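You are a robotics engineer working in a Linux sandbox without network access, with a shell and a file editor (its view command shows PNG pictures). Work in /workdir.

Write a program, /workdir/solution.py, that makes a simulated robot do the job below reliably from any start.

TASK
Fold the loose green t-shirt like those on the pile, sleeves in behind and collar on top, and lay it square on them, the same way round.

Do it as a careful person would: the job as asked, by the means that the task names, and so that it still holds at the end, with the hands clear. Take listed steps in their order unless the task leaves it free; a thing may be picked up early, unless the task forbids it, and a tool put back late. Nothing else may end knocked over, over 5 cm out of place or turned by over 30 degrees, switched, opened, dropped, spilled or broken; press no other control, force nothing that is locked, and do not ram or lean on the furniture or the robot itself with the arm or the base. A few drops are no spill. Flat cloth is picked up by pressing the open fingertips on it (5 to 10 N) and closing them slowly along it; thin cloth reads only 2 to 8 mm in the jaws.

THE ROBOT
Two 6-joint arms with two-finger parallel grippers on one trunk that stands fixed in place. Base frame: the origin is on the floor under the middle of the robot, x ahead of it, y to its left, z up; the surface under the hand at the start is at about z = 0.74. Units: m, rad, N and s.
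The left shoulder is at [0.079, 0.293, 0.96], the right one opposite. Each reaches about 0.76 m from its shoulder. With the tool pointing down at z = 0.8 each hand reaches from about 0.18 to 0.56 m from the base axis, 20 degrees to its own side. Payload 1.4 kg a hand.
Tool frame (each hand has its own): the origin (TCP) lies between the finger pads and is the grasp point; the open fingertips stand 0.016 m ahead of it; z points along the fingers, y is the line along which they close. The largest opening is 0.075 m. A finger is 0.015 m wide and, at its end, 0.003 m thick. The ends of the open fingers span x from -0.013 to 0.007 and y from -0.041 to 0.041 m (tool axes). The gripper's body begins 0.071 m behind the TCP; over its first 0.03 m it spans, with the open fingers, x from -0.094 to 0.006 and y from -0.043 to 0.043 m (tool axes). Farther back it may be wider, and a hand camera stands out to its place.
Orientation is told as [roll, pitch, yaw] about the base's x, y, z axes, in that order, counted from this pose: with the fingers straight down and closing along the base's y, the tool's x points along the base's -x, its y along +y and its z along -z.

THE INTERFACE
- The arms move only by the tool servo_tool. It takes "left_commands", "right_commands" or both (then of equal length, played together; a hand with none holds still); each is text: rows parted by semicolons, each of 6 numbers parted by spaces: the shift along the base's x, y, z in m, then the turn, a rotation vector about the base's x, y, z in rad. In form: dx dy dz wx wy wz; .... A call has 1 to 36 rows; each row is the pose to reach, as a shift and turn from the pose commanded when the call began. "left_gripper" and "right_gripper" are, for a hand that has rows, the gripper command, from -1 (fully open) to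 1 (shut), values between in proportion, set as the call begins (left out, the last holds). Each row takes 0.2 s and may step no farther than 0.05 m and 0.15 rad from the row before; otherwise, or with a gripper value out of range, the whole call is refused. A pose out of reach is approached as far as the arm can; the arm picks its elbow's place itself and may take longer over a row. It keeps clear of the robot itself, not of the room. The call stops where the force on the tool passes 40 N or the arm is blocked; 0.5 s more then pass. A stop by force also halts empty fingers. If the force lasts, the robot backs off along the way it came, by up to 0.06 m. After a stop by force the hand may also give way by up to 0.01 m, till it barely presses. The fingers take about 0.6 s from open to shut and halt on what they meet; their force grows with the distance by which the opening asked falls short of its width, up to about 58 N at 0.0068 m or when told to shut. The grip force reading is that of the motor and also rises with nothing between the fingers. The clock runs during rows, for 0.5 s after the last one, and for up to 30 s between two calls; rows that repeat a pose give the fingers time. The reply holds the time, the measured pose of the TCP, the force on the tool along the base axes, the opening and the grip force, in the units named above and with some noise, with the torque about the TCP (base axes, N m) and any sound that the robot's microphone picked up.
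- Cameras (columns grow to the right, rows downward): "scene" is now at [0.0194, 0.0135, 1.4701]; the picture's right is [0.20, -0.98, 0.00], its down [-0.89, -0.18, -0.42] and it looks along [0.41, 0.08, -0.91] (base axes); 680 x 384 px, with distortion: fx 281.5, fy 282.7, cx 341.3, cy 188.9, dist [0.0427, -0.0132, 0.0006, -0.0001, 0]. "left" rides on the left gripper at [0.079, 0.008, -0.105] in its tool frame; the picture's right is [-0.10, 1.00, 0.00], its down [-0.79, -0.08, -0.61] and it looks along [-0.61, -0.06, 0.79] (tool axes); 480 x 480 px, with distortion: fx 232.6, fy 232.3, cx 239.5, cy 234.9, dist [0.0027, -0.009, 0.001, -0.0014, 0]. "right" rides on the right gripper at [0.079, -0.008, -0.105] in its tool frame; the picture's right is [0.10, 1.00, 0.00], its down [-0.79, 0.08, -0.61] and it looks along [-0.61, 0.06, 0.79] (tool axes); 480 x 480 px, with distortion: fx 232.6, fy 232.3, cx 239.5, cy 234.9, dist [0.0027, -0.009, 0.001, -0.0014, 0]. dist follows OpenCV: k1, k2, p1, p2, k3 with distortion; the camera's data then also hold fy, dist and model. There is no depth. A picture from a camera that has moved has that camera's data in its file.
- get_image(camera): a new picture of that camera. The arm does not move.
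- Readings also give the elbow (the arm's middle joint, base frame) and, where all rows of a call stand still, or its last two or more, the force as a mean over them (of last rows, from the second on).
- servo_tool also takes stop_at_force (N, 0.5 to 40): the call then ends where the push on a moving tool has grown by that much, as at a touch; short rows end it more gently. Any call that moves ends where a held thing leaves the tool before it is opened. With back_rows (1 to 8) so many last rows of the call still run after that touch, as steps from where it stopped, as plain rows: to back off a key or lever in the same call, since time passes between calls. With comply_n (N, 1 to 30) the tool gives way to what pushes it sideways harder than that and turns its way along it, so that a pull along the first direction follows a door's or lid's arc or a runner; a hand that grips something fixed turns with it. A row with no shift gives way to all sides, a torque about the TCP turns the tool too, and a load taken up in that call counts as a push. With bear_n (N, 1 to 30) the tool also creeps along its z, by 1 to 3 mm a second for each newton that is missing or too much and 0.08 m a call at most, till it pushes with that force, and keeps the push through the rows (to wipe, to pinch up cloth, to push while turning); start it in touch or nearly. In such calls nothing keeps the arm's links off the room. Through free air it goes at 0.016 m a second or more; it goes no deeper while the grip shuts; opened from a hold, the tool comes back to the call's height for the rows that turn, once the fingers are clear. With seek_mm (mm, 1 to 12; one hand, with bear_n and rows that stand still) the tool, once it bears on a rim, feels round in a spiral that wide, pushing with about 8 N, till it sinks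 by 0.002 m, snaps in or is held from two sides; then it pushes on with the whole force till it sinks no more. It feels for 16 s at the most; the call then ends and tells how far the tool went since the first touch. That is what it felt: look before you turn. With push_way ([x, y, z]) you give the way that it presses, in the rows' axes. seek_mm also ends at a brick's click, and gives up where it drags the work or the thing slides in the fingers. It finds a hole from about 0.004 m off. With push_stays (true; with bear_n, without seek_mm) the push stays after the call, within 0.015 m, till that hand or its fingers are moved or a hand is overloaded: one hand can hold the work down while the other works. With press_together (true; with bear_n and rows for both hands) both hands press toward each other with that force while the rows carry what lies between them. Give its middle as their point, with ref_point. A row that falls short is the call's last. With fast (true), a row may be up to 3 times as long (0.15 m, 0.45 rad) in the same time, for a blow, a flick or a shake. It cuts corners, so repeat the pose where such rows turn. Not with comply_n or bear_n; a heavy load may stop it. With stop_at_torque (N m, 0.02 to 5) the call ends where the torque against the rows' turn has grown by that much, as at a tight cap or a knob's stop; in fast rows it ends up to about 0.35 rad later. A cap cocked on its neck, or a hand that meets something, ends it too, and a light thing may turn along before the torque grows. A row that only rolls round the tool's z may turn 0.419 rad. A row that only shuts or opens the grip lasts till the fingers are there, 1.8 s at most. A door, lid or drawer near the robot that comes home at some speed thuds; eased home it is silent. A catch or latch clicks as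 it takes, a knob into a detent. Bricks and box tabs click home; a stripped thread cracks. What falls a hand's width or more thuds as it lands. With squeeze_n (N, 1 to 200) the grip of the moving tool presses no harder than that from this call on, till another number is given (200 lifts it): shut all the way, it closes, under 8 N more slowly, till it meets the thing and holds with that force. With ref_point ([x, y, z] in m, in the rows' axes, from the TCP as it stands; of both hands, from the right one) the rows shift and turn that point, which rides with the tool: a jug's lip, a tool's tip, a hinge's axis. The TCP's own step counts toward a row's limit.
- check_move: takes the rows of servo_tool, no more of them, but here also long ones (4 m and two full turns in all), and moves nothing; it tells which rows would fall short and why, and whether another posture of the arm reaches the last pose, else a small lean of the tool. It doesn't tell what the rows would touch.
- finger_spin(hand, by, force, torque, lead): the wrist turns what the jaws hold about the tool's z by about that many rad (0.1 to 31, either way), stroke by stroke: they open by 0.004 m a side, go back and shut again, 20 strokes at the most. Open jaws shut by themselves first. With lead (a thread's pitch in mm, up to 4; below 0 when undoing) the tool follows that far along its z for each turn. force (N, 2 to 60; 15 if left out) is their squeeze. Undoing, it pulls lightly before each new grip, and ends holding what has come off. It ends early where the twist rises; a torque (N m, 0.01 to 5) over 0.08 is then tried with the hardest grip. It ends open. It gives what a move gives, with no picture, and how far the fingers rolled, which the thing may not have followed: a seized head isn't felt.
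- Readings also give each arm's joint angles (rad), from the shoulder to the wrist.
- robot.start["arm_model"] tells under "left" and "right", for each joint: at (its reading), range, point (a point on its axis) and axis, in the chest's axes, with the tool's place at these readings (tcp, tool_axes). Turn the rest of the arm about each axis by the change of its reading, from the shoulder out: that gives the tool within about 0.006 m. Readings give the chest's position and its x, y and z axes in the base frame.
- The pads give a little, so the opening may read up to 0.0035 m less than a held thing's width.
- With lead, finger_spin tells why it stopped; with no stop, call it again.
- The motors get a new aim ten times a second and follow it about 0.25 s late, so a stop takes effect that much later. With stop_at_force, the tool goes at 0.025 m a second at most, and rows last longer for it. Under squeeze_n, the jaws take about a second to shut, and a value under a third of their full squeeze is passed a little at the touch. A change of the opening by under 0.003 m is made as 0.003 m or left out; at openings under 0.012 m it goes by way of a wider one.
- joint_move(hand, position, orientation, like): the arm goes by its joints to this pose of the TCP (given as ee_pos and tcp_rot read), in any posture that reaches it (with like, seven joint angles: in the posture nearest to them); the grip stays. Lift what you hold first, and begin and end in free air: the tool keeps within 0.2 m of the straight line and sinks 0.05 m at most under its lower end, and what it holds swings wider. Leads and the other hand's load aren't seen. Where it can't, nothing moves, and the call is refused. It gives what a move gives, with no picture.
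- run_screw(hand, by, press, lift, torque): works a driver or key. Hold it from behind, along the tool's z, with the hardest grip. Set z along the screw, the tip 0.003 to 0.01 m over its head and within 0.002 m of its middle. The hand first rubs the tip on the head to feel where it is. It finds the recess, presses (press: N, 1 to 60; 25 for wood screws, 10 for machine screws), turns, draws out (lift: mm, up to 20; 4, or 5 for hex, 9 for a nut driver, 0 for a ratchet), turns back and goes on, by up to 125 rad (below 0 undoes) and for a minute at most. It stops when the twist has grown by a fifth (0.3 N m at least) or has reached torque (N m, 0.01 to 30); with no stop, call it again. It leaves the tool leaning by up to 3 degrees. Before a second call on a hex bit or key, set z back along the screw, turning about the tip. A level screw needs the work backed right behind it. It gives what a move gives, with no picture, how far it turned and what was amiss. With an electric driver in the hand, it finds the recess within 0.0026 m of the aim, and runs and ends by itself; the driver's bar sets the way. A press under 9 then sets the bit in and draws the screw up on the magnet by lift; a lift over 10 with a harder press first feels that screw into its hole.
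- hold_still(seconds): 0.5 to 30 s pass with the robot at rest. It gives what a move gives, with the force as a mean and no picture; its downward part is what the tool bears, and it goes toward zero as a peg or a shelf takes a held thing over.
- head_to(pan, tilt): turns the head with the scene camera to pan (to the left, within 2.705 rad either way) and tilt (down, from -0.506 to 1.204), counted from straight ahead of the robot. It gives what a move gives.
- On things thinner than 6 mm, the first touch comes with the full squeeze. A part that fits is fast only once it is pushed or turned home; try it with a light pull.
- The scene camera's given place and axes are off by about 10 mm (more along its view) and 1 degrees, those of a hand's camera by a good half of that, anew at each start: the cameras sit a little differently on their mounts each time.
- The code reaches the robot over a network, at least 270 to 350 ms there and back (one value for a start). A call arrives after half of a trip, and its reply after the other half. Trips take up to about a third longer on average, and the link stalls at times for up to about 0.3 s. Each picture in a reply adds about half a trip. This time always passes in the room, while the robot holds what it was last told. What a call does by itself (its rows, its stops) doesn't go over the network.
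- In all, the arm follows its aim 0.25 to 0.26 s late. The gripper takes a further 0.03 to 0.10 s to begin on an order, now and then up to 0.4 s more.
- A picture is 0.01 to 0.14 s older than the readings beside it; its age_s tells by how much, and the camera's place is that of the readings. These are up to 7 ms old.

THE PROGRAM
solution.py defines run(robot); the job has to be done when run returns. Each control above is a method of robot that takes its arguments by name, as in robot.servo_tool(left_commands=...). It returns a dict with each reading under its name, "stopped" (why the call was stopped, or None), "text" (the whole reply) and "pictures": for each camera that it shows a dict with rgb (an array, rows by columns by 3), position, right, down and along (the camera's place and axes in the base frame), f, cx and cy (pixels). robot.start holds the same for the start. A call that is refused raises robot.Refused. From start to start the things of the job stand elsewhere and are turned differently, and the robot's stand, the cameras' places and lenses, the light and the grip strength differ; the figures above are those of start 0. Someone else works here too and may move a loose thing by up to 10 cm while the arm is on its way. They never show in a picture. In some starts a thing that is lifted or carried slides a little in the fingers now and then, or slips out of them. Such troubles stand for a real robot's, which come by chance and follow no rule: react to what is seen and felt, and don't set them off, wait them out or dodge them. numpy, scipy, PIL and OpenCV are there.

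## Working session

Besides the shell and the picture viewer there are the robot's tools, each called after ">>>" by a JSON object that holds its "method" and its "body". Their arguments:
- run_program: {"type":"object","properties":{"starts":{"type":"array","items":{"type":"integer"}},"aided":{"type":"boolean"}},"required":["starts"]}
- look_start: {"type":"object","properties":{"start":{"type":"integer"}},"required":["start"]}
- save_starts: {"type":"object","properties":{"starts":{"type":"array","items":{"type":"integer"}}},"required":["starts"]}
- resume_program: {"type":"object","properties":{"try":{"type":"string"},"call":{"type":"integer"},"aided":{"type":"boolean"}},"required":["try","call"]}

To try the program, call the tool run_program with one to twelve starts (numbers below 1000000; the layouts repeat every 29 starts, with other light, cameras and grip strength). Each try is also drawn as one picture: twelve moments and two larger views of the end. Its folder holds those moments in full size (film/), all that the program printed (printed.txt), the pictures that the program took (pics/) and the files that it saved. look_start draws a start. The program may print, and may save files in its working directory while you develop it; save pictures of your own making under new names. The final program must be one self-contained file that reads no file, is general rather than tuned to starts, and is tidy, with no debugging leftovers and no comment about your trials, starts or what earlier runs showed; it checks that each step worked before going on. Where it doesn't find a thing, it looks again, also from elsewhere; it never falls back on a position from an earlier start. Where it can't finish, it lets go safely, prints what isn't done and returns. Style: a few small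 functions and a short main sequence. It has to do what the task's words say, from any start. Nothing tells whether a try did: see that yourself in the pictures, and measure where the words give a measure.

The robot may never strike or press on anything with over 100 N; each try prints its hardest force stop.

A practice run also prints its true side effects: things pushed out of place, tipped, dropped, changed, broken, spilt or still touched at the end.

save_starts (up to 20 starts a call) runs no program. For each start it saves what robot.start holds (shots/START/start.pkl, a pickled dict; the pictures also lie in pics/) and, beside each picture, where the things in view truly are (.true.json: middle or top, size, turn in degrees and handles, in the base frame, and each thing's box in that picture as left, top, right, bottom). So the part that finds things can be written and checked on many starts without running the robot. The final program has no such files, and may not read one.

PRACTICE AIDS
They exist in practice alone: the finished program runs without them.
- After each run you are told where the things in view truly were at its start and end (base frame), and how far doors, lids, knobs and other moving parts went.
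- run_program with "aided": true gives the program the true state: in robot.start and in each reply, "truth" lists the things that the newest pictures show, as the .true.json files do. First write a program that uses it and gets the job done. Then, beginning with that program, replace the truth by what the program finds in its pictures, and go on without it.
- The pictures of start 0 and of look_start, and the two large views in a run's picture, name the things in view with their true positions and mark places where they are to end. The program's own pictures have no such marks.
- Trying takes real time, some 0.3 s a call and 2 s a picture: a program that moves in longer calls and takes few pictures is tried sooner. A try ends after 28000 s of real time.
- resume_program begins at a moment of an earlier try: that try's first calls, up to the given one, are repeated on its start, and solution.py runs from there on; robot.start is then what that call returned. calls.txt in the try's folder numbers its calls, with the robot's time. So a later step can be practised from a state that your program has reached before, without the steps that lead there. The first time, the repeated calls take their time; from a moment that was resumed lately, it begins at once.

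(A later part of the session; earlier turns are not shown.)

```bash
cd /workdir; wc -l dev/core.py; cat dev/core.py
```

```text
625 dev/core.py
"""Fold the loose t-shirt, sleeves behind and collar on top, and lay it square on the pile.

A pose on the table is (x, y, heading); the heading points from hem to collar. In a pose's own
axes, u runs toward the collar and v to the left. Hand positions are those of the fingertips.
"""
import cv2
import numpy as np
from scipy.optimize import least_squares
from scipy.spatial import cKDTree
from scipy.spatial.transform import Rotation

HANDS = ("left", "right")
SIDE = {"left": 1, "right": -1}
UP = np.array([0.0, 0.0, 1.0])
DOWN = np.diag([-1.0, 1.0, -1.0])       # tool axes with the fingers straight down
TIP = np.array([0.0, 0.0, 0.016])       # fingertips in the tool frame
TABLE, PILE_TOP = 0.74, 0.781
PLATE = (0.17, 0.44, 0.90)              # front, half width and top of the robot's plate, with a margin
LOWEST = {"left": 0.758, "right": 0.795}  # for the hand's body and camera; the right one passes over the pile

# What it costs to turn a hand about its closing line, about the height of a pinched ridge, and about its length.
FREE, LEVEL, HOLDING = (1, 2, 1.5), (1, 2, 12), (4, 2, 1)

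# Half outlines of the shirt, (u from the hem, v), and the outline of the pile as the head sees it.
COLLAR = [(0.4885, 0.068), (0.4995, 0.058), (0.4885, 0.035), (0.4835, 0)]
OPEN = [(0, 0), (0, 0.182), (0.2945, 0.182), (0.281, 0.219), (0.381, 0.281), (0.4505, 0.166)] + COLLAR
TUCKED = [(0, 0), (0, 0.095), (0.476, 0.1)] + COLLAR
STACK = [(-0.129, 0), (-0.111, 0.102), (0, 0.105), (0.078, 0.109), (0.119, 0.079), (0.116, -0.03),
         (0.107, -0.097), (0.083, -0.117), (-0.02, -0.116), (-0.101, -0.106), (-0.121, -0.073)]
WAIST = 0.247                           # the cross fold, from the hem: the origin of the shirt's pose
PACKET = (0.244, 0.215)                 # length and width of a folded shirt
PINCH = 0.064                           # opening of the fingers for a pinch


class Trouble(Exception):
    """A step did not work."""


# ---------------------------------------------------------------- geometry

def turn(vector):
    return cv2.Rodrigues(np.asarray(vector, float))[0]


def unit(vector):
    return vector / np.sqrt(vector @ vector)


def turn_between(a, b):
    return Rotation.from_matrix(b @ a.T).as_rotvec()


def tool(yaw, lean=0.0):
    """Tool axes: fingers down, then leaning forward about their closing line, then yawed."""
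    return turn([0, 0, yaw]) @ turn([0, -lean, 0]) @ DOWN


def spot(pose, u, v, z):
    c, s = np.cos(pose[2]), np.sin(pose[2])
    return np.stack(np.broadcast_arrays(pose[0] + c * u - s * v, pose[1] + s * u + c * v, z), -1)


def own_axes(pose, points):
    c, s = np.cos(pose[2]), np.sin(pose[2])
    return (points[:, :2] - pose[:2]) @ np.array([[c, -s], [s, c]])


def between(a, b, step, spin):
    """Poses (position, axes) from just after a up to b, at most step and spin apart."""
    w = turn_between(a[1], b[1])
    n = int(max(np.linalg.norm(b[0] - a[0]) / step, np.linalg.norm(w) / spin) - 1e-6) + 1
    return n, lambda k: (a[0] + (b[0] - a[0]) * k, turn(w * k) @ a[1])


def eased(rows):
    """Every fourth row, but closer together at both ends, for a soft start and stop."""
    picks, k, stride = [], 0, 0
    while k < len(rows):
        stride = min(stride + 1, 4, int(np.sqrt(2 * (len(rows) - k) + 0.25) - 0.5))
        k += stride
        picks.append(rows[k - 1])
    return picks


def subdivide(path, step, spin):
    """Fill in a path, a list of {hand: (position, axes)}; its first entry is left out."""
    out = []
    for a, b in zip(path, path[1:]):
        legs = {hand: between(a[hand], b[hand], step, spin) for hand in b}
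        n = max(count for count, _ in legs.values())
        out += [{hand: at(k / n) for hand, (_, at) in legs.items()} for k in range(1, n + 1)]
    return out


# ---------------------------------------------------------------- arms

class Arm:
    """One arm's limits, and the angles by which its wrist's joints stand off their readings."""

    def __init__(self, hand, offsets=(0, 0, 0)):
        self.hand, self.offsets = hand, np.array(offsets, float)
        self.shoulder = np.array([0.06, 0.3 * SIDE[hand], 0.96])
        ahead = self.shoulder + [0.3, 0, -0.1]              # here the fingertips are where they are read
        self.shift = ahead - self.bent(ahead, DOWN, self.offsets)[0]

    def wrist(self, tip, rot):
        """The wrist's middle, the level way out to it from the shoulder, and the way its first link points."""
        middle = tip - rot @ [0.044, 0, 0.1824]
        out = unit((middle - self.shoulder) * [1, 1, 0])
        return middle, out, unit((rot[:, 2] @ out) * out + rot[2, 2] * UP)

    def bent(self, tip, rot, angles):
        """The pose after the wrist's roll, yaw and pitch joints have turned by these angles."""
        middle, out, link = self.wrist(tip, rot)
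        across = np.array([-out[1], out[0], 0])
        joints = (middle, rot[:, 2]), (middle, (link @ out) * UP - link[2] * out), (middle - 0.074 * link, across)
        for (point, axis), angle in zip(joints, angles):
            about = turn(axis * angle)
            tip, rot = point + about @ (tip - point), about @ rot
        return tip, rot

    def actual(self, tip, rot):
        tip, rot = self.bent(tip, rot, self.offsets)
        return tip + self.shift, rot

    def reading(self, tip, rot):
        return self.bent(tip - self.shift, rot, -self.offsets)

    def room(self, tip, rot, gap):
        """Margins of a pose to the arm's limits, the robot's plate and the table."""
        parts = [(0, s * (gap / 2 + 0.033), -0.085) for s in (1, -1)]
        parts += [(-0.094, s * 0.043, -0.087) for s in (1, -1)] + [(0.09, s * 0.015, -0.121) for s in (1, -1)]
        parts = tip + np.array(parts) @ rot.T
        plate = (np.stack([parts[:, 0], abs(parts[:, 1]), parts[:, 2]], 1) - PLATE).max(1)
        tip, rot = self.reading(tip, rot)
        middle, out, link = self.wrist(tip, rot)
        joint = middle - 0.074 * link - self.shoulder
        x, z = joint @ out - 0.02, joint[2]
        span = np.hypot(x, z)
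        forearm = np.arctan2(z, x) - np.arccos(np.clip((span ** 2 - 0.0062) / (0.504 * span), -1, 1))
        pitch = forearm - np.arctan2(link[2], link @ out) - 0.243
        axis = link[2] * out - (link @ out) * UP
        roll = np.arctan2(axis @ rot[:, 1], axis @ rot[:, 0])
        return np.r_[0.1 * (0.495 - span), 0.509 - span, 0.1 * (1.47 - abs(pitch)), 0.1 * (1.97 - abs(roll)),
                     plate, parts[:, 2] - LOWEST[self.hand]]

    def feasible(self, tip, rot, gap, costs):
        """The pose with the orientation nearest to rot that the arm can take."""
        if self.room(tip, rot, gap).min() >= 0:
            return tip, rot
        along = unit(np.cross(rot[:, 1], UP))
        axes, cost = np.array([rot[:, 1], np.cross(along, rot[:, 1]), along]), 0.006 * np.array(costs)

        def residual(w):
            return np.r_[cost * w, np.minimum(self.room(tip, turn(w @ axes) @ rot, gap), 0)]
        return tip, turn(least_squares(residual, np.zeros(3), method="lm", xtol=1e-3, ftol=1e-3).x @ axes) @ rot


def bearing(force):
    return dict(bear_n=force, push_way=[0, 0, -1])


class Arms:
    """Moves both arms. A place is (fingertips, tool axes); a path is a list of {hand: place}."""

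    def __init__(self, robot):
        self.robot, self.state = robot, dict(robot.start)
        self.model = {hand: Arm(hand) for hand in HANDS}
        self.gap = {hand: 0.075 for hand in HANDS}

    def read(self, hand):
        rot = Rotation.from_euler("xyz", self.state[hand + "_tcp_rot"]).as_matrix() @ DOWN
        return self.state[hand + "_ee_pos"] + rot @ TIP, rot

    def here(self, hands=HANDS):
        return {hand: self.model[hand].actual(*self.read(hand)) for hand in hands}

    def play(self, rows, gap=None, **options):
        """One call, with places as the motors read them. A gap of -1 shuts the fingers hard."""
        for hand in rows[0]:
            tip, rot = self.read(hand)
            steps = [np.r_[p - r @ TIP - (tip - rot @ TIP), turn_between(rot, r)] for p, r in (row[hand] for row in rows)]
            options[hand + "_commands"] = ";".join(" ".join(f"{x:.5f}" for x in step) for step in steps)
            if gap is not None:
                options[hand + "_gripper"] = float(np.clip(1 - (gap + 0.002) / 0.03825, -1, 1))
                self.gap[hand] = max(gap, 0)
        reply = self.robot.servo_tool(**options)
        self.state.update(reply)
        if reply["stopped"]:
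            raise Trouble(f"a move was stopped ({reply['stopped']})")
        if any(np.linalg.norm(self.read(hand)[0] - tip) > 0.04 for hand, (tip, _) in rows[-1].items()):
            raise Trouble("a hand could not reach its place")

    def stay(self, hands=HANDS, rows=1, gap=None, **options):
        self.play([{hand: self.read(hand) for hand in hands}] * rows, gap, **options)

    def move(self, path, step=0.046, gap=None, hold=0, costs=FREE, **options):
        """Follow a path, tilting each hand as far as its reach and the surroundings call for."""
        def possible(rows):
            return [{hand: self.model[hand].feasible(*place, max(self.gap[hand] if gap is None else gap, 0.015), costs)
                     for hand, place in row.items()} for row in rows]
        start = [self.here(path[0])]
        rows = start + possible(eased(subdivide(start + possible(path), step / 4, 0.033)))
        rows = [{hand: self.model[hand].reading(*place) for hand, place in row.items()} for row in rows]
        rows = subdivide(rows + rows[-1:] * hold, 0.047, 0.145)
        for k in range(0, len(rows), 36):
            self.play(rows[k:k + 36], gap, **options)

    def press(self, places, force):
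        """Set the fingertips down on the cloth and let them bear on it."""
        self.move([{hand: (tip + 0.012 * UP, rot) for hand, (tip, rot) in places.items()}], step=0.02,
                  costs=LEVEL if min(self.gap[hand] for hand in places) > 0 else FREE)
        for rows in (6, 2, 2):
            self.stay(places, rows, **bearing(force))
            if all(self.state[hand + "_force"][2] > 0.6 * force for hand in places):
                return

    def withdraw(self, wide=False):
        """Lift the hands and take them out of the head's view of the shirt, or with wide of the pile too."""
        rest = {"left": (np.array([0.27, 0.55, 0.92]), tool(0.8)), "right": (np.array([0.28, -0.33, 0.9]), tool(0.5))}
        if wide:
            rest["right"] = np.array([0.25, -0.62, 0.95]), tool(-0.8)
        lifted = {}
        for hand, (tip, rot) in self.here().items():
            toward = (self.model[hand].shoulder - tip) * [0.03, 0.03, 0]
            lifted[hand] = tip + toward * [tip[0] > 0.3, 1, 0] + UP * np.clip(0.87 - tip[2], 0, 0.07), rot
        path = [lifted, rest]
        if lifted["left"][0][1] < -0.05:
            path.insert(1, {"left": (np.array([0.36, 0.02, 0.92]), tool(-0.8, 0.5)), "right": rest["right"]})
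        self.move(path)


# ---------------------------------------------------------------- vision

class Shape:
    """A closed outline that runs from its near end up the left side, seen at height z."""

    def __init__(self, corners, z):
        corners = np.array(corners, float)
        points, normals = [], []
        for a, b in zip(corners, np.roll(corners, -1, 0)):
            length = np.linalg.norm(b - a)
            for k in np.arange(0.001, length, 0.002):
                points.append(a + (b - a) * k / length)
                normals.append(np.array([a[1] - b[1], b[0] - a[0]]) / length)
        self.z, self.corners, self.points, self.normals = z, corners, np.array(points), np.array(normals)
        self.tree = cKDTree(self.points)

    def at(self, pose, every=1):
        return spot(pose, *self.points[::every].T, self.z)[..., :2]

    def outside(self, pose, points):
        """How far each point lies outside of the outline (below 0: inside)."""
        own = own_axes(pose, points)
        distance, i = self.tree.query(own)
        across = ((own - self.points[i]) * self.normals[i]).sum(1)
        return np.where(distance < 0.004, across, np.sign(across) * distance)

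    def search(self, points, guess, span, swing):
        """The pose within span and swing of the guess that puts most of the outline on the points."""
        corner = guess[:2] - 0.75
        grid = np.ones((300, 300), np.uint8)
        grid[tuple(np.clip((points[:, :2] - corner) / 0.005, 0, 299).astype(int).T)] = 0
        near = np.exp(-(cv2.distanceTransform(grid, cv2.DIST_L2, 3) / 2) ** 2)
        shifts = np.arange(-span, span + 0.001, 0.01)
        cells = np.round(shifts / 0.005).astype(int)
        found = []
        for angle in np.arange(-swing, swing + 0.001, 0.04):
            i, j = ((self.at(guess + [0, 0, angle], 10) - corner) / 0.005).astype(int).T
            score = near[i + cells[:, None, None], j + cells[None, :, None]].mean(2)
            a, b = np.unravel_index(score.argmax(), score.shape)
            found.append((score[a, b], shifts[a], shifts[b], angle))
        return guess + max(found)[1:]

    def fit(self, points, guess, span=0.12, swing=0.4):
        """The best pose, and the share of the outline that was seen there."""
        pose = self.search(points, np.asarray(guess, float), span, swing)
        close = points[abs(self.outside(pose, points)) < 0.025]
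        if len(close) < 20:
            return pose, 0.0
        pose = least_squares(lambda p: self.outside(p, close), pose, loss="cauchy", f_scale=0.012, max_nfev=15).x
        return pose, np.mean(cKDTree(close[:, :2]).query(self.at(pose))[0] < 0.015)


def shirt_shape(left, right, z):
    return Shape([(u - WAIST, v) for u, v in left + [(u, -v) for u, v in right[-2:0:-1]]], z)


FLAT = shirt_shape(OPEN, OPEN, 0.743)
HALF_DONE = shirt_shape(TUCKED, OPEN, 0.744)
STRIP = shirt_shape(TUCKED, TUCKED, 0.747)
PILE = Shape(STACK, 0.76)


def green_edges(picture, on_table=False):
    """Viewing rays, in the camera's axes, of the outer edges of all green cloth in a picture.
    With on_table, only those that border on the light table."""
    rgb = cv2.GaussianBlur(picture["rgb"].astype(np.float32), (0, 0), 0.6)
    light = rgb.sum(2)
    rgb = cv2.resize(rgb / np.median(rgb[light > np.percentile(light, 75)], 0) + 0.02, None, fx=3, fy=3)
    green = (rgb[..., 0] < 0.83 * rgb[..., 1]) & (rgb[..., 2] < 0.95 * rgb[..., 1])
    green = cv2.morphologyEx(green.astype(np.uint8), cv2.MORPH_OPEN, np.ones((5, 5), np.uint8))
    outlines = cv2.findContours(green, cv2.RETR_EXTERNAL, cv2.CHAIN_APPROX_NONE)[0]
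    pixels = np.vstack([np.zeros((0, 2), int)] + [c[::4, 0] for c in outlines if cv2.contourArea(c) > 2000])
    if on_table:
        high, low = (near(light, np.ones((7, 7)))[tuple(pixels.T[::-1] // 3)] for near in (cv2.dilate, cv2.erode))
        pixels = pixels[high > np.maximum(0.62 * np.percentile(light, 90), 1.35 * low)]
    if not len(pixels):
        return np.zeros((0, 3))
    lens = np.array([[picture["f"], 0, picture["cx"]], [0, picture["fy"], picture["cy"]], [0, 0, 1]])
< truncated lines 313-318 >
...  return np.array(picture["position"]), np.array([picture["right"], picture["down"], picture["along"]]).T


def landed(origin, rays, z):
    """Where rays (base axes) come down to height z."""
    return origin + rays * (z - origin[2]) / np.minimum(rays[:, 2:], -0.01)


def wrist_offsets(hand, place, picture, shirt, pile):
    """The wrist's offsets with which a hand's camera sees the flat shirt where it lies, or None."""
    origin, axes = camera(picture)
    rays = green_edges(picture, on_table=True)[::3] @ axes.T
    rays /= np.linalg.norm(rays, axis=1, keepdims=True)

    def misses(x, rays):
        tip, rot = Arm(hand, x[:3]).actual(*place)
        about = rot @ place[1].T
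        eye = tip + about @ (origin - place[0]) + x[3:6]
        points = landed(eye, rays @ about.T, FLAT.z)
        return FLAT.outside(shirt, points) / np.linalg.norm(points - eye, axis=1) - x[6]
    x = np.zeros(7)
    rays = rays[(rays[:, 2] < -0.4) & (PILE.outside(pile, landed(origin, rays, PILE.z)) > 0.06) & (abs(misses(x, rays)) < 0.17)]
    if len(rays) < 50:
        return None
    for scale, stiff in ((0.04, 30), (0.015, 10), (0.006, 2), (0.002, 0.3)):
        def residual(x):
            miss = misses(x, rays) / scale
            return np.r_[np.sign(miss) * np.sqrt(np.log1p(miss ** 2)) * scale, 0.02 * x[:3], 0.3 * stiff * x[3:6], stiff * x[6]]
        x = least_squares(residual, x, max_nfev=12).x
    good = np.mean(abs(misses(x, rays)) < 0.008) > 0.7 and np.linalg.norm(x[3:6]) < 0.035 and abs(x[:3]).max() < 0.2
    return x[:3] if good else None


class Eye:
    """The head's camera."""
    VIEWS = ((0.0, 1.1), (0.5, 1.15), (-0.7, 1.15), (-0.2, 0.85))

    def __init__(self, robot):
        self.robot, self.mount = robot, np.zeros(6)

    def look(self, view=None):
        if view:
            self.robot.head_to(pan=view[0], tilt=view[1])
        picture = self.robot.get_image(camera="scene")["pictures"]["scene"]
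        self.view = picture, green_edges(picture)
        return self.view

    def edges(self, z, view=None, mount=None):
        """Where the edges in a view (else the last) lie, taken to be at height z."""
        picture, rays = view or self.view
        mount = self.mount if mount is None else mount
        origin, axes = camera(picture)
        return landed(origin + axes @ mount[:3], rays @ (axes @ turn(mount[3:])).T, z)

    def survey(self):
        """Find the flat shirt and the pile, and learn how the camera sits on its mount:
        the shirt has to come out in one and the same place from every turn of the head."""
        views = [self.look(view) for view in self.VIEWS[::-1]]
        points = self.edges(FLAT.z)
        if not len(points):
            raise Trouble("no green shirt is in view")
        shirt, seen = FLAT.fit(points, np.r_[np.median(points[:, :2], 0), 0], 0.3, 1.5)
        views = [(p, rays[abs(FLAT.outside(shirt, self.edges(FLAT.z, (p, rays)))) < 0.05][::2]) for p, rays in views]

        def residual(x):
            edges = np.vstack([self.edges(FLAT.z, view, x[3:9]) for view in views])
            return np.r_[FLAT.outside(x, edges) - x[9], 0.01 * x[3:9]]
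        x = np.r_[shirt, np.zeros(7)]
        for scale in (0.005, 0.001):
            x = least_squares(residual, x, loss="cauchy", f_scale=scale, max_nfev=12).x
        self.mount = x[3:9]
        shirt = self.find(FLAT, x[:3])
        points = self.edges(PILE.z)
        rest = points[(FLAT.outside(shirt, points) > 0.03) & (np.hypot(*points[:, :2].T) < 1)]
        if not len(rest):
            raise Trouble("no pile is in view")
        return shirt, self.find(PILE, np.r_[np.median(rest[:, :2], 0), 0], swing=1.2, fresh=False)

    def find(self, shape, guess, swing=0.4, fresh=True):
        """The pose of a shape near the guess; if too little of it shows, look again from elsewhere."""
        for k, view in enumerate((None,) + self.VIEWS[::-1]):
            if fresh or k:
                self.look(view)
            pose, seen = shape.fit(self.edges(shape.z), guess, swing=swing)
            if seen > 0.55:
                return pose
        raise Trouble("the pile is not in view" if shape is PILE else "the shirt does not lie as it should")

    def moved(self, shape, pose):
        """Whether green now shows beside a shape where there was none: the arms can only hide it."""
        before = self.edges(shape.z)
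        self.look()
        now = self.edges(shape.z)
        now = now[abs(shape.outside(pose, now) - 0.06) < 0.05]
        return np.sum(cKDTree(before).query(now)[0] > 0.012) > 25


# ---------------------------------------------------------------- steps

def calibrate(arms, shirt, pile):
    """Learn each wrist's offsets from three looks at the flat shirt."""
    found = {hand: [] for hand in HANDS}
    for x, sideways, yaws in ((0.45, (0.29, 0.01), (-1.2, -1.0)), (0.3, (0.2, -0.2), (-0.4, 0.4)), (0.45, (0.01, -0.27), (1.2, 1.4))):
        arms.move([{hand: (np.array([x, shirt[1] + y, 0.92]), tool(yaw)) for hand, y, yaw in zip(HANDS, sideways, yaws)}], hold=1)
        for hand in HANDS:
            picture = arms.robot.get_image(camera=hand)["pictures"][hand]
            offsets = wrist_offsets(hand, arms.read(hand), picture, shirt, pile)
            note(hand, None if offsets is None else np.degrees(offsets).round(1))
            if offsets is not None:
                found[hand].append(offsets)
    for hand, offsets in found.items():
        if offsets:
            arms.model[hand] = Arm(hand, np.median(offsets, 0))


def hover(arms, eye, shape, pose, hands_at, gap):
    """Bring the hands over their places on the cloth; returns the pose that the cloth has then."""
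    settled = False
    for _ in range(4):
        above = [{hand: (np.r_[tip[:2], z], rot) for hand, (tip, rot) in hands_at(pose).items()} for z in (0.83, 0.775)]
        arms.move(above, gap=gap, costs=LEVEL if gap > 0 else FREE)
        if settled or not eye.moved(shape, pose):
            return pose
        arms.withdraw()
        before, pose = pose, eye.find(shape, pose)
        settled = np.linalg.norm(pose[:2] - before[:2]) < 0.005
    raise Trouble("the shirt does not stay in its place")


V = dict(force=6, spread=0.015, step=0.025, a={"left": (0.17, 0.15, 0), "right": (-0.2, -0.14, 0)},
         b={"left": (0.155, 0.008, 0), "right": (-0.19, -0.012, 0)}, bgap=0.074, stop=False, spread2=0.005, end=0.004, end1=-0.02, need=0.002,
         h1=(0.097, 0.095), h2=(0.1, 0.095), grip=0.062, leans=(0.7, -0.25), taut=0.008, slack=-0.005, toe=0.1, u0=0.1, u1=-0.097,
         top=(0.2, 0.17), inw=(0.165, 0.15), pull=0.006, stroke=0.0, stroke2=0.0, wgap=PINCH)


def note(*a):
    pass


def snap(arms, *cameras):
    pass


def inspect(arms, pile, full=True):
    pass


def slide(arms, eye, shape, pose, goal, places, gap):
    """Turn and shift the shirt on the table under the fingertips, which draw apart to keep it taut.
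    places: (u, v, tool yaw) of each hand."""
    apart = np.subtract(places["left"], places["right"])[:2]
    apart /= np.linalg.norm(apart)

    def hands_at(pose, spread=0.0, heights=dict.fromkeys(HANDS, shape.z - 0.003)):
        return {hand: (spot(pose, *((u, v) + SIDE[hand] * spread * apart), heights[hand]), tool(pose[2] + yaw))
                for hand, (u, v, yaw) in places.items()}
    pose = hover(arms, eye, shape, pose, hands_at, gap)
    arms.press(hands_at(pose), V["force"])
    heights = {hand: tip[2] for hand, (tip, _) in arms.here().items()}
    path = [hands_at(pose + k * (goal - pose), V["spread" if shape is FLAT else "spread2"] * np.sqrt(k), heights) for k in np.linspace(0, 1, 13)[1:]]
    arms.move(path, step=V["step"], costs=LEVEL if gap else FREE, **bearing(V["force"]))


def pinch(arms, grips, thickness):
    """Gather the cloth under each hand into a ridge, till every layer is between the fingers."""
    for attempt in range(3):
        if attempt:
            arms.move([{hand: (tip + 0.035 * UP, rot) for hand, (tip, rot) in grips.items()}], gap=0.074, costs=LEVEL)
        arms.press(grips, 8)
        arms.stay(grips, gap=-1, **bearing(8))
        grips = {hand: grip for hand, grip in grips.items() if arms.state[hand + "_finger_gap"] < thickness}
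        if not grips:
            return
    if any(arms.state[hand + "_finger_gap"] < thickness / 2 for hand in grips):
        raise Trouble("the fingers could not pinch the cloth")


def fold_side(arms, eye, shape, pose, side, line, end):
    """Lift the shirt by a fold line till that side hangs, and lay it down again so that the side goes under.
    The hands end by this much inward of where they pinched."""
    def hands_at(pose, inward=0.0, z=0.0, pull=0.0):
        return {hand: (spot(pose, u - WAIST + SIDE[hand] * pull, side * (v - inward), TABLE + z), tool(pose[2]))
                for hand, u, v, inward, z in zip(HANDS, (0.435, 0.03), line, np.broadcast_to(inward, 2), np.broadcast_to(z, 2))}
    pose = hover(arms, eye, shape, pose, hands_at, PINCH)
    pinch(arms, hands_at(pose), V['need'])
    lift = [(0.03, 0.032), (0.08, 0.115), (V['inw'], V['top'])]
    lay = [(np.subtract(V['inw'], 0.025), (0.14, 0.125)), (0.09 + end, 0.07), (0.04 + end, 0.022), (end, 0.014)]
    arms.move([hands_at(pose, *point, V['pull']) for point in lift], step=0.03, hold=1)
    arms.move([hands_at(pose, *point, V['pull']) for point in lay], step=0.02)
    arms.stay(gap=0.025)
    if V['stroke']:
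        arms.move([hands_at(pose, end - V['stroke'], 0.018)], step=0.02)
    arms.withdraw()


def carrying(arms, pose, u, z, taut=None, toe=0.0):
    """The hands on the cross fold of a packet. They lean away from each other to leave room,
    and tilt together about the fold, which does not twist it, as far as their reach calls for."""
    def hands(tilt):
        about = turn(tilt * np.array([np.sin(pose[2]), -np.cos(pose[2]), 0]))
        return {hand: (spot(pose, u, SIDE[hand] * (V['grip'] + (taut or 0)), z), about @ tool(pose[2] - np.pi / 2, lean + SIDE[hand] * toe))
                for hand, lean in zip(HANDS, V['leans'])}

    def cost(tilt):
        return 0.02 * abs(tilt) - sum(np.minimum(arms.model[hand].room(*place, 0.025), 0).sum() for hand, place in hands(tilt).items())
    return hands(min(np.arange(-0.3, 1.21, 0.05), key=cost) if taut is not None else 0)


def overreach(arms, pile):
    """How far the left arm falls short of laying the packet on the pile."""
    arm = arms.model["left"]
    offsets = spot(pile, np.array([V['u0'], V['u1']]), V['grip'], PILE_TOP + np.array([0.25, 0.02])) - arm.shoulder - arm.shift
    return np.hypot(np.hypot(*offsets[:, :2].T) - 0.02, offsets[:, 2]).max() - 0.745


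def push_pile(arms, pile, shift):
    """Push the pile to its left (below 0: right) by its lowest shirt, with both fingertips of the right hand."""
    way = np.sign(shift)
    contact = 0.006 - way * (PACKET[1] / 2 + 0.007)
    rot = tool(pile[2] - way * np.pi / 2, -0.22)

    def at(v, z):
        return {"right": (spot(pile, -0.004, v, TABLE + z), rot)}
    clear = contact - way * 0.035
    arms.move([at(clear, 0.16), at(clear, 0.04)], gap=0.074, costs=LEVEL)
    arms.move([at(clear, 0.011), at(contact + shift, 0.011)], step=0.012, costs=LEVEL)
    arms.move([at(clear + shift, 0.015), at(clear + shift, 0.16)], costs=LEVEL)
    arms.withdraw(wide=True)


def bring_in_reach(arms, eye, pile):
    """Push the pile closer if the left arm does not reach over it; returns its pose."""
    for _ in range(3):
        if overreach(arms, pile) < 0:
            return pile
        closer = [np.r_[spot(pile, 0, v, 0)[:2], pile[2]] for v in np.arange(0.01, 0.35, 0.005)]
        goal = min(closer, key=lambda pose: abs(overreach(arms, pose) + 0.02))
        push_pile(arms, pile, np.linalg.norm(goal - pile))
        pile = eye.find(PILE, goal)
    raise Trouble("the pile is out of reach")


def landing(arms, pile):
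    """The path that lays the hanging packet on the pile, from the far edge toward the near one."""
    start, end = V['u0'], V['u1']
    pile = pile + [max(PLATE[0] + 0.01 - spot(pile, end, V['grip'] + V['taut'], 0)[0], 0), 0, 0]
    descent = [(start, 0.26), (start, 0.22), (start - 0.02, 0.19), (start - 0.06, 0.145), (start - 0.105, 0.1), (end + 0.03, 0.05), (end, 0.035), (end, 0.022)]
    ease = [0, 0, 0, 0, 0.3, 0.8, 1, 1]
    return [carrying(arms, pile, u, PILE_TOP + z, V['slack'] + k * (V['taut'] - V['slack']), (1 - k) * V['toe']) for (u, z), k in zip(descent, ease)]


def fold_onto_pile(arms, eye, pose, pile):
    """Pick the strip up by its waist, so that it hangs doubled, and lay it on the pile; returns the pile's pose."""
    def hands_at(pose):
        return carrying(arms, pose, 0, TABLE + 0.005)
    eye.robot.head_to(pan=-0.35, tilt=1.15)
    eye.look()
    pose = hover(arms, eye, STRIP, pose, hands_at, V['wgap'])
    path = landing(arms, pile)
    pinch(arms, hands_at(pose), 0.0045)
    arms.move([carrying(arms, pose, 0, 0.78, -0.012)], costs=HOLDING)
    arms.move([carrying(arms, pose, 0, 1.045, V['slack'], V['toe']), path[0]], step=0.04, hold=1, costs=HOLDING)
    eye.look()
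    arms.move(path[1:], step=0.02, hold=1, costs=HOLDING)
    arms.stay(gap=0.025)
    if V['stroke2']:
        back = np.array([-np.cos(pile[2]), -np.sin(pile[2]), 0.3]) * min(V['stroke2'], max(arms.here()["left"][0][0] - PLATE[0], 0))
        arms.move([{hand: (tip + back, rot) for hand, (tip, rot) in arms.here().items()}], step=0.02)
    return pile


def fold_and_stack(arms, eye):
    arms.withdraw(wide=True)
    shirt, pile = eye.survey()
    calibrate(arms, shirt, pile)

    # With the collar to the left, each arm has one end of a side's fold line in reach.
    goal = np.array([0.47, np.clip(PILE.at(pile)[:, 1].max() + 0.33, 0.14, 0.18), 1.52])
    slide(arms, eye, FLAT, shirt, goal, V["a"], 0.0)
    arms.withdraw()
    shirt = eye.find(FLAT, goal)
    fold_side(arms, eye, FLAT, shirt, 1, V['h1'], V['end1'])
    shirt = eye.find(HALF_DONE, shirt)
    fold_side(arms, eye, HALF_DONE, shirt, -1, V['h2'], V['end'])
    shirt = eye.find(STRIP, shirt)

    # With the collar ahead again, the arms stand side by side for the cross fold.
    goal = np.array([0.45, np.clip(PILE.at(pile)[:, 1].max() + 0.23, 0.02, 0.07), 0.45])
    slide(arms, eye, STRIP, shirt, goal, V["b"], V['bgap'])
    arms.withdraw(wide=True)
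    shirt, home = eye.find(STRIP, goal), eye.find(PILE, pile, fresh=False)
    if V['stop']: return
    pile = bring_in_reach(arms, eye, home)
    pile = fold_onto_pile(arms, eye, shirt, pile)
    arms.withdraw(wide=True)
    eye.look()
    back = own_axes(pile, home[None])[0, 1]
    if back < -0.02:
        push_pile(arms, pile, back)
        eye.look()
        pile = home
    inspect(arms, pile)


def run(robot):
    arms, eye = Arms(robot), Eye(robot)
    try:
        fold_and_stack(arms, eye)
    except (Trouble, robot.Refused) as trouble:
        print(f"The shirt is not folded on the pile: {trouble}.")
```

```bash
cd /workdir; cat dev/wrap.py; cat dev/mk.sh; cat dev/ks2.py; cat dev/map.py; cat dev/var.py; ls runs | tail -30
```

```text
# ================= dev wrapper
import builtins, traceback, time
def log(*a):
    with open("log.txt","a") as f: builtins.print(*a,file=f)
IDS={(0.3486, 0.1844, 0.9528): 0, (0.3435, 0.2609, 0.9836): 1, (0.326, 0.2796, 0.9526): 2, (0.3074, 0.2465, 0.9525): 3, (0.3115, 0.1188, 0.9528): 4, (0.3294, 0.2203, 1.0072): 5, (0.3039, 0.1378, 1.0176): 6, (0.3533, 0.1776, 0.9526): 7, (0.3831, 0.2195, 0.9524): 8, (0.2953, 0.1531, 1.0129): 9, (0.3478, 0.1896, 0.9524): 10, (0.2831, 0.1764, 1.0275): 11, (0.342, 0.2852, 0.9819): 12, (0.2704, 0.0393, 0.9528): 13, (0.3264, 0.0708, 0.953): 14, (0.3485, 0.1852, 0.9526): 15, (0.3411, 0.1979, 0.9526): 16, (0.3576, 0.1674, 0.9527): 17, (0.3085, 0.1278, 0.9526): 18, (0.3151, 0.1133, 0.9524): 19, (0.317, 0.2345, 0.9887): 20, (0.3482, 0.2869, 0.9863): 21, (0.2961, 0.1538, 1.0042): 22, (0.3122, 0.1148, 0.9938): 23, (0.2838, 0.1757, 1.0113): 24, (0.2947, 0.1568, 0.9745): 25, (0.299, 0.148, 0.9758): 26, (0.3518, 0.1753, 0.9528): 27, (0.3545, 0.1768, 0.9525): 28}
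def which(robot): return IDS.get(tuple(robot.start["left_ee_pos"]),-1)
def where(): return "/".join(f.name for f in traceback.extract_stack()[:-2] if f.name not in ("play","move","fold_and_stack","run","<module>","main","core_run","look","<listcomp>") and f.filename==where.__code__.co_filename)
class Proxy:
    def __init__(s,r): s.r=r; s.start=r.start; s.Refused=r.Refused; s.n=0; s.st=dict(r.start)
    def __getattr__(s,name):
        def call(**k):
            s.n+=1
            try: rep=getattr(s.r,name)(**k)
            except s.r.Refused as e: log(s.n,name,"REFUSED",e); raise
            line=f"{s.n} {name[:5]}{'' if k.get('camera','scene')=='scene' else 'H'} {where()} t={rep.get('time_s')} {rep.get('stopped') or ''}"
            for h in HANDS:
                if h+"_commands" in k:
                    rows=k[h+"_commands"].split(";"); last=np.array(rows[-1].split(),float)
                    R=lambda st:Rotation.from_euler("xyz",st[h+"_tcp_rot"]).as_matrix()@DOWN
                    e=np.array(rep[h+"_ee_pos"])-s.st[h+"_ee_pos"]-last[:3]; w=turn_between(turn(last[3:])@R(s.st),R(rep))
                    line+=f" | {h[0]} n{len(rows)} {(rep[h+'_ee_pos']+R(rep)@TIP).round(3)} e{(e*1000).round().astype(int)} w{np.degrees(w).round().astype(int)} F{rep[h+'_force']} gap {rep[h+'_finger_gap']}"
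            s.st.update(rep); log(line)
            for l in rep["text"].split("\n"):
                if name=="servo_tool" and not l.startswith(("time_s","left_","right_","chest","head pan","left joints","right joints")): log("      >>",l)
            if name=="get_image":
                for t in rep.get("truth",[]):
                    if "yaw" in t and t["centre"][2]>0.76: log("   pile",[*t["centre"][:2],t["yaw"]+90])
                    if "neck" in t:
                        if t.get("own_corners")!=getattr(s,"lt",None) or 1: log("   truth",{k:v for k,v in t.items() if k not in("name","corners","box")})
            return rep
        return call
_fit=Shape.fit
def fit(self,*a,**k):
    pose,seen=_fit(self,*a,**k)
    log("   fit",[n for n,v in globals().items() if v is self],pose[:2].round(4),np.degrees(pose[2]).round(1),"seen",round(float(seen),2)); return pose,seen
Shape.fit=fit
def note(*a): log('   note',*a)
def snap(arms,*cams):
    for c in cams: arms.robot.get_image(camera=c)
def inspect(arms,pile,full=True):
    try: arms.move([{"right":(spot(pile,-0.02,-0.1,0.9),tool(pile[2]+0.9,-0.1))}],gap=0.074)
    except Trouble as e: log("inspect",e)
    snap(arms,"right")
core_run=run
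def run(robot):
    global START
    START=which(robot); log("start",START)
    if "variant" in globals(): variant(START)
    try: core_run(Proxy(robot))
    except Exception: log(traceback.format_exc()); raise
#!/bin/bash
cd /workdir; cat dev/core.py dev/wrap.py "$@" > solution.py; python3 -c "import solution"
"""dry run of solution.py (with variants)"""
import sys; sys.path.insert(0,'/workdir/dev'); sys.path.insert(0,'/workdir')
import solution as S, ks, numpy as np, time
from multiprocessing import Pool
S.log=lambda *a:None
def one(n):
    t=time.time()
    if hasattr(S,'variant'): S.variant(n)
    r=ks.R(n); r.get_image=lambda **k:{'pictures':{'left':0,'right':0}}
    S.wrist_offsets=lambda h,*a:r.model[h].offsets
    S.fold_and_stack(S.Arms(r),ks.E(n)); msg=[]
    for i,(st,rec,k) in enumerate(r.calls):
        for h,out in rec.items():
            m=np.array([o[2] for o in out]); m[:,0]=0; j=np.unravel_index(m.argmin(),m.shape)
            if m.min()<-0.004: msg.append(f"{i}:{[x for x in st if x in vars(S) and x not in ('fold_and_stack','play','move')][-1:]}{h[0]} c{j[1]} {m.min()*1000:.0f}")
    return f"{n} t {r.t:.0f} calls {len(r.calls)} cpu {time.time()-t:.1f} {msg}"
with Pool(4) as p:
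    for l in p.imap(one,list(map(int,sys.argv[1:])) or range(29)): print(l)
import sys; sys.path.insert(0,'/workdir/dev')
from core import *
import ks,vt
def short(models,pile,cap):
    out=[]
    for u,z,toe,taut in ((0.1,0.26,0.1,-0.005),(-0.005,0.1,0.07,0),(-0.097,0.022,0,0.008)):
        best=-1
        for tilt in np.arange(-0.3,cap+0.01,0.1):
            about=turn(tilt*np.array([np.sin(pile[2]),-np.cos(pile[2]),0])); m=[]
            for h,lean in zip(HANDS,(0.7,-0.25)):
                r=models[h].room(spot(pile,u,SIDE[h]*(0.062+taut),PILE_TOP+z),about@tool(pile[2]-np.pi/2,lean+SIDE[h]*toe),0.025); m.append(r[1:].min())
            best=max(best,min(m))
        out.append(best)
    return np.array(out)
if __name__=='__main__':
  for n in range(29):
    r=ks.R(n); pile=vt.truth(n)[1]; row=f"{n:2} {pile[0]:.3f} {pile[1]:.3f} {np.degrees(pile[2]):3.0f} near {min(spot(pile,-0.122,np.array([-.11,.11]),0)[:,0]):.3f} short {(short(r.model,pile,0.8)*1000).round()}"
    for al in (0,0.26,0.52):
        for d in np.arange(0,0.35,0.01):
            p=np.r_[spot(pile,d*np.sin(al),d*np.cos(al),0)[:2],pile[2]]
            if short(r.model,p,0.8).min()>-0.005: row+=f" | {d:.2f} ({p[0]:.2f},{p[1]:.2f})"; break
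        else: row+=' |  none'
    print(row)
ORDER=[9,2,5,15,27,3,4,23,16,19,14,20]
def variant(n):
    k=ORDER.index(n)
    V.update(stroke=(0,0.04)[k%2],stroke2=(0,0.03)[k//2%2])
    if k%3: V.update(bgap=0.074,b={"left": (0.155, 0.008, 0), "right": (-0.19, -0.012, 0)})
    else: V.update(bgap=0,b={"left": (0.155, 0.008, -1.0), "right": (-0.19, 0, -1.0)})
    log(V)
026_start14
026_start15
026_start16
026_start19
026_start2
026_start20
026_start23
026_start27
026_start3
026_start4
026_start5
026_start9
027_start14
027_start15
027_start19
027_start23
027_start27
027_start5
028_start0
028_start13
028_start15
028_start16
028_start18
028_start19
028_start23
028_start27
028_start28
028_start5
028_start6
028_start9
```

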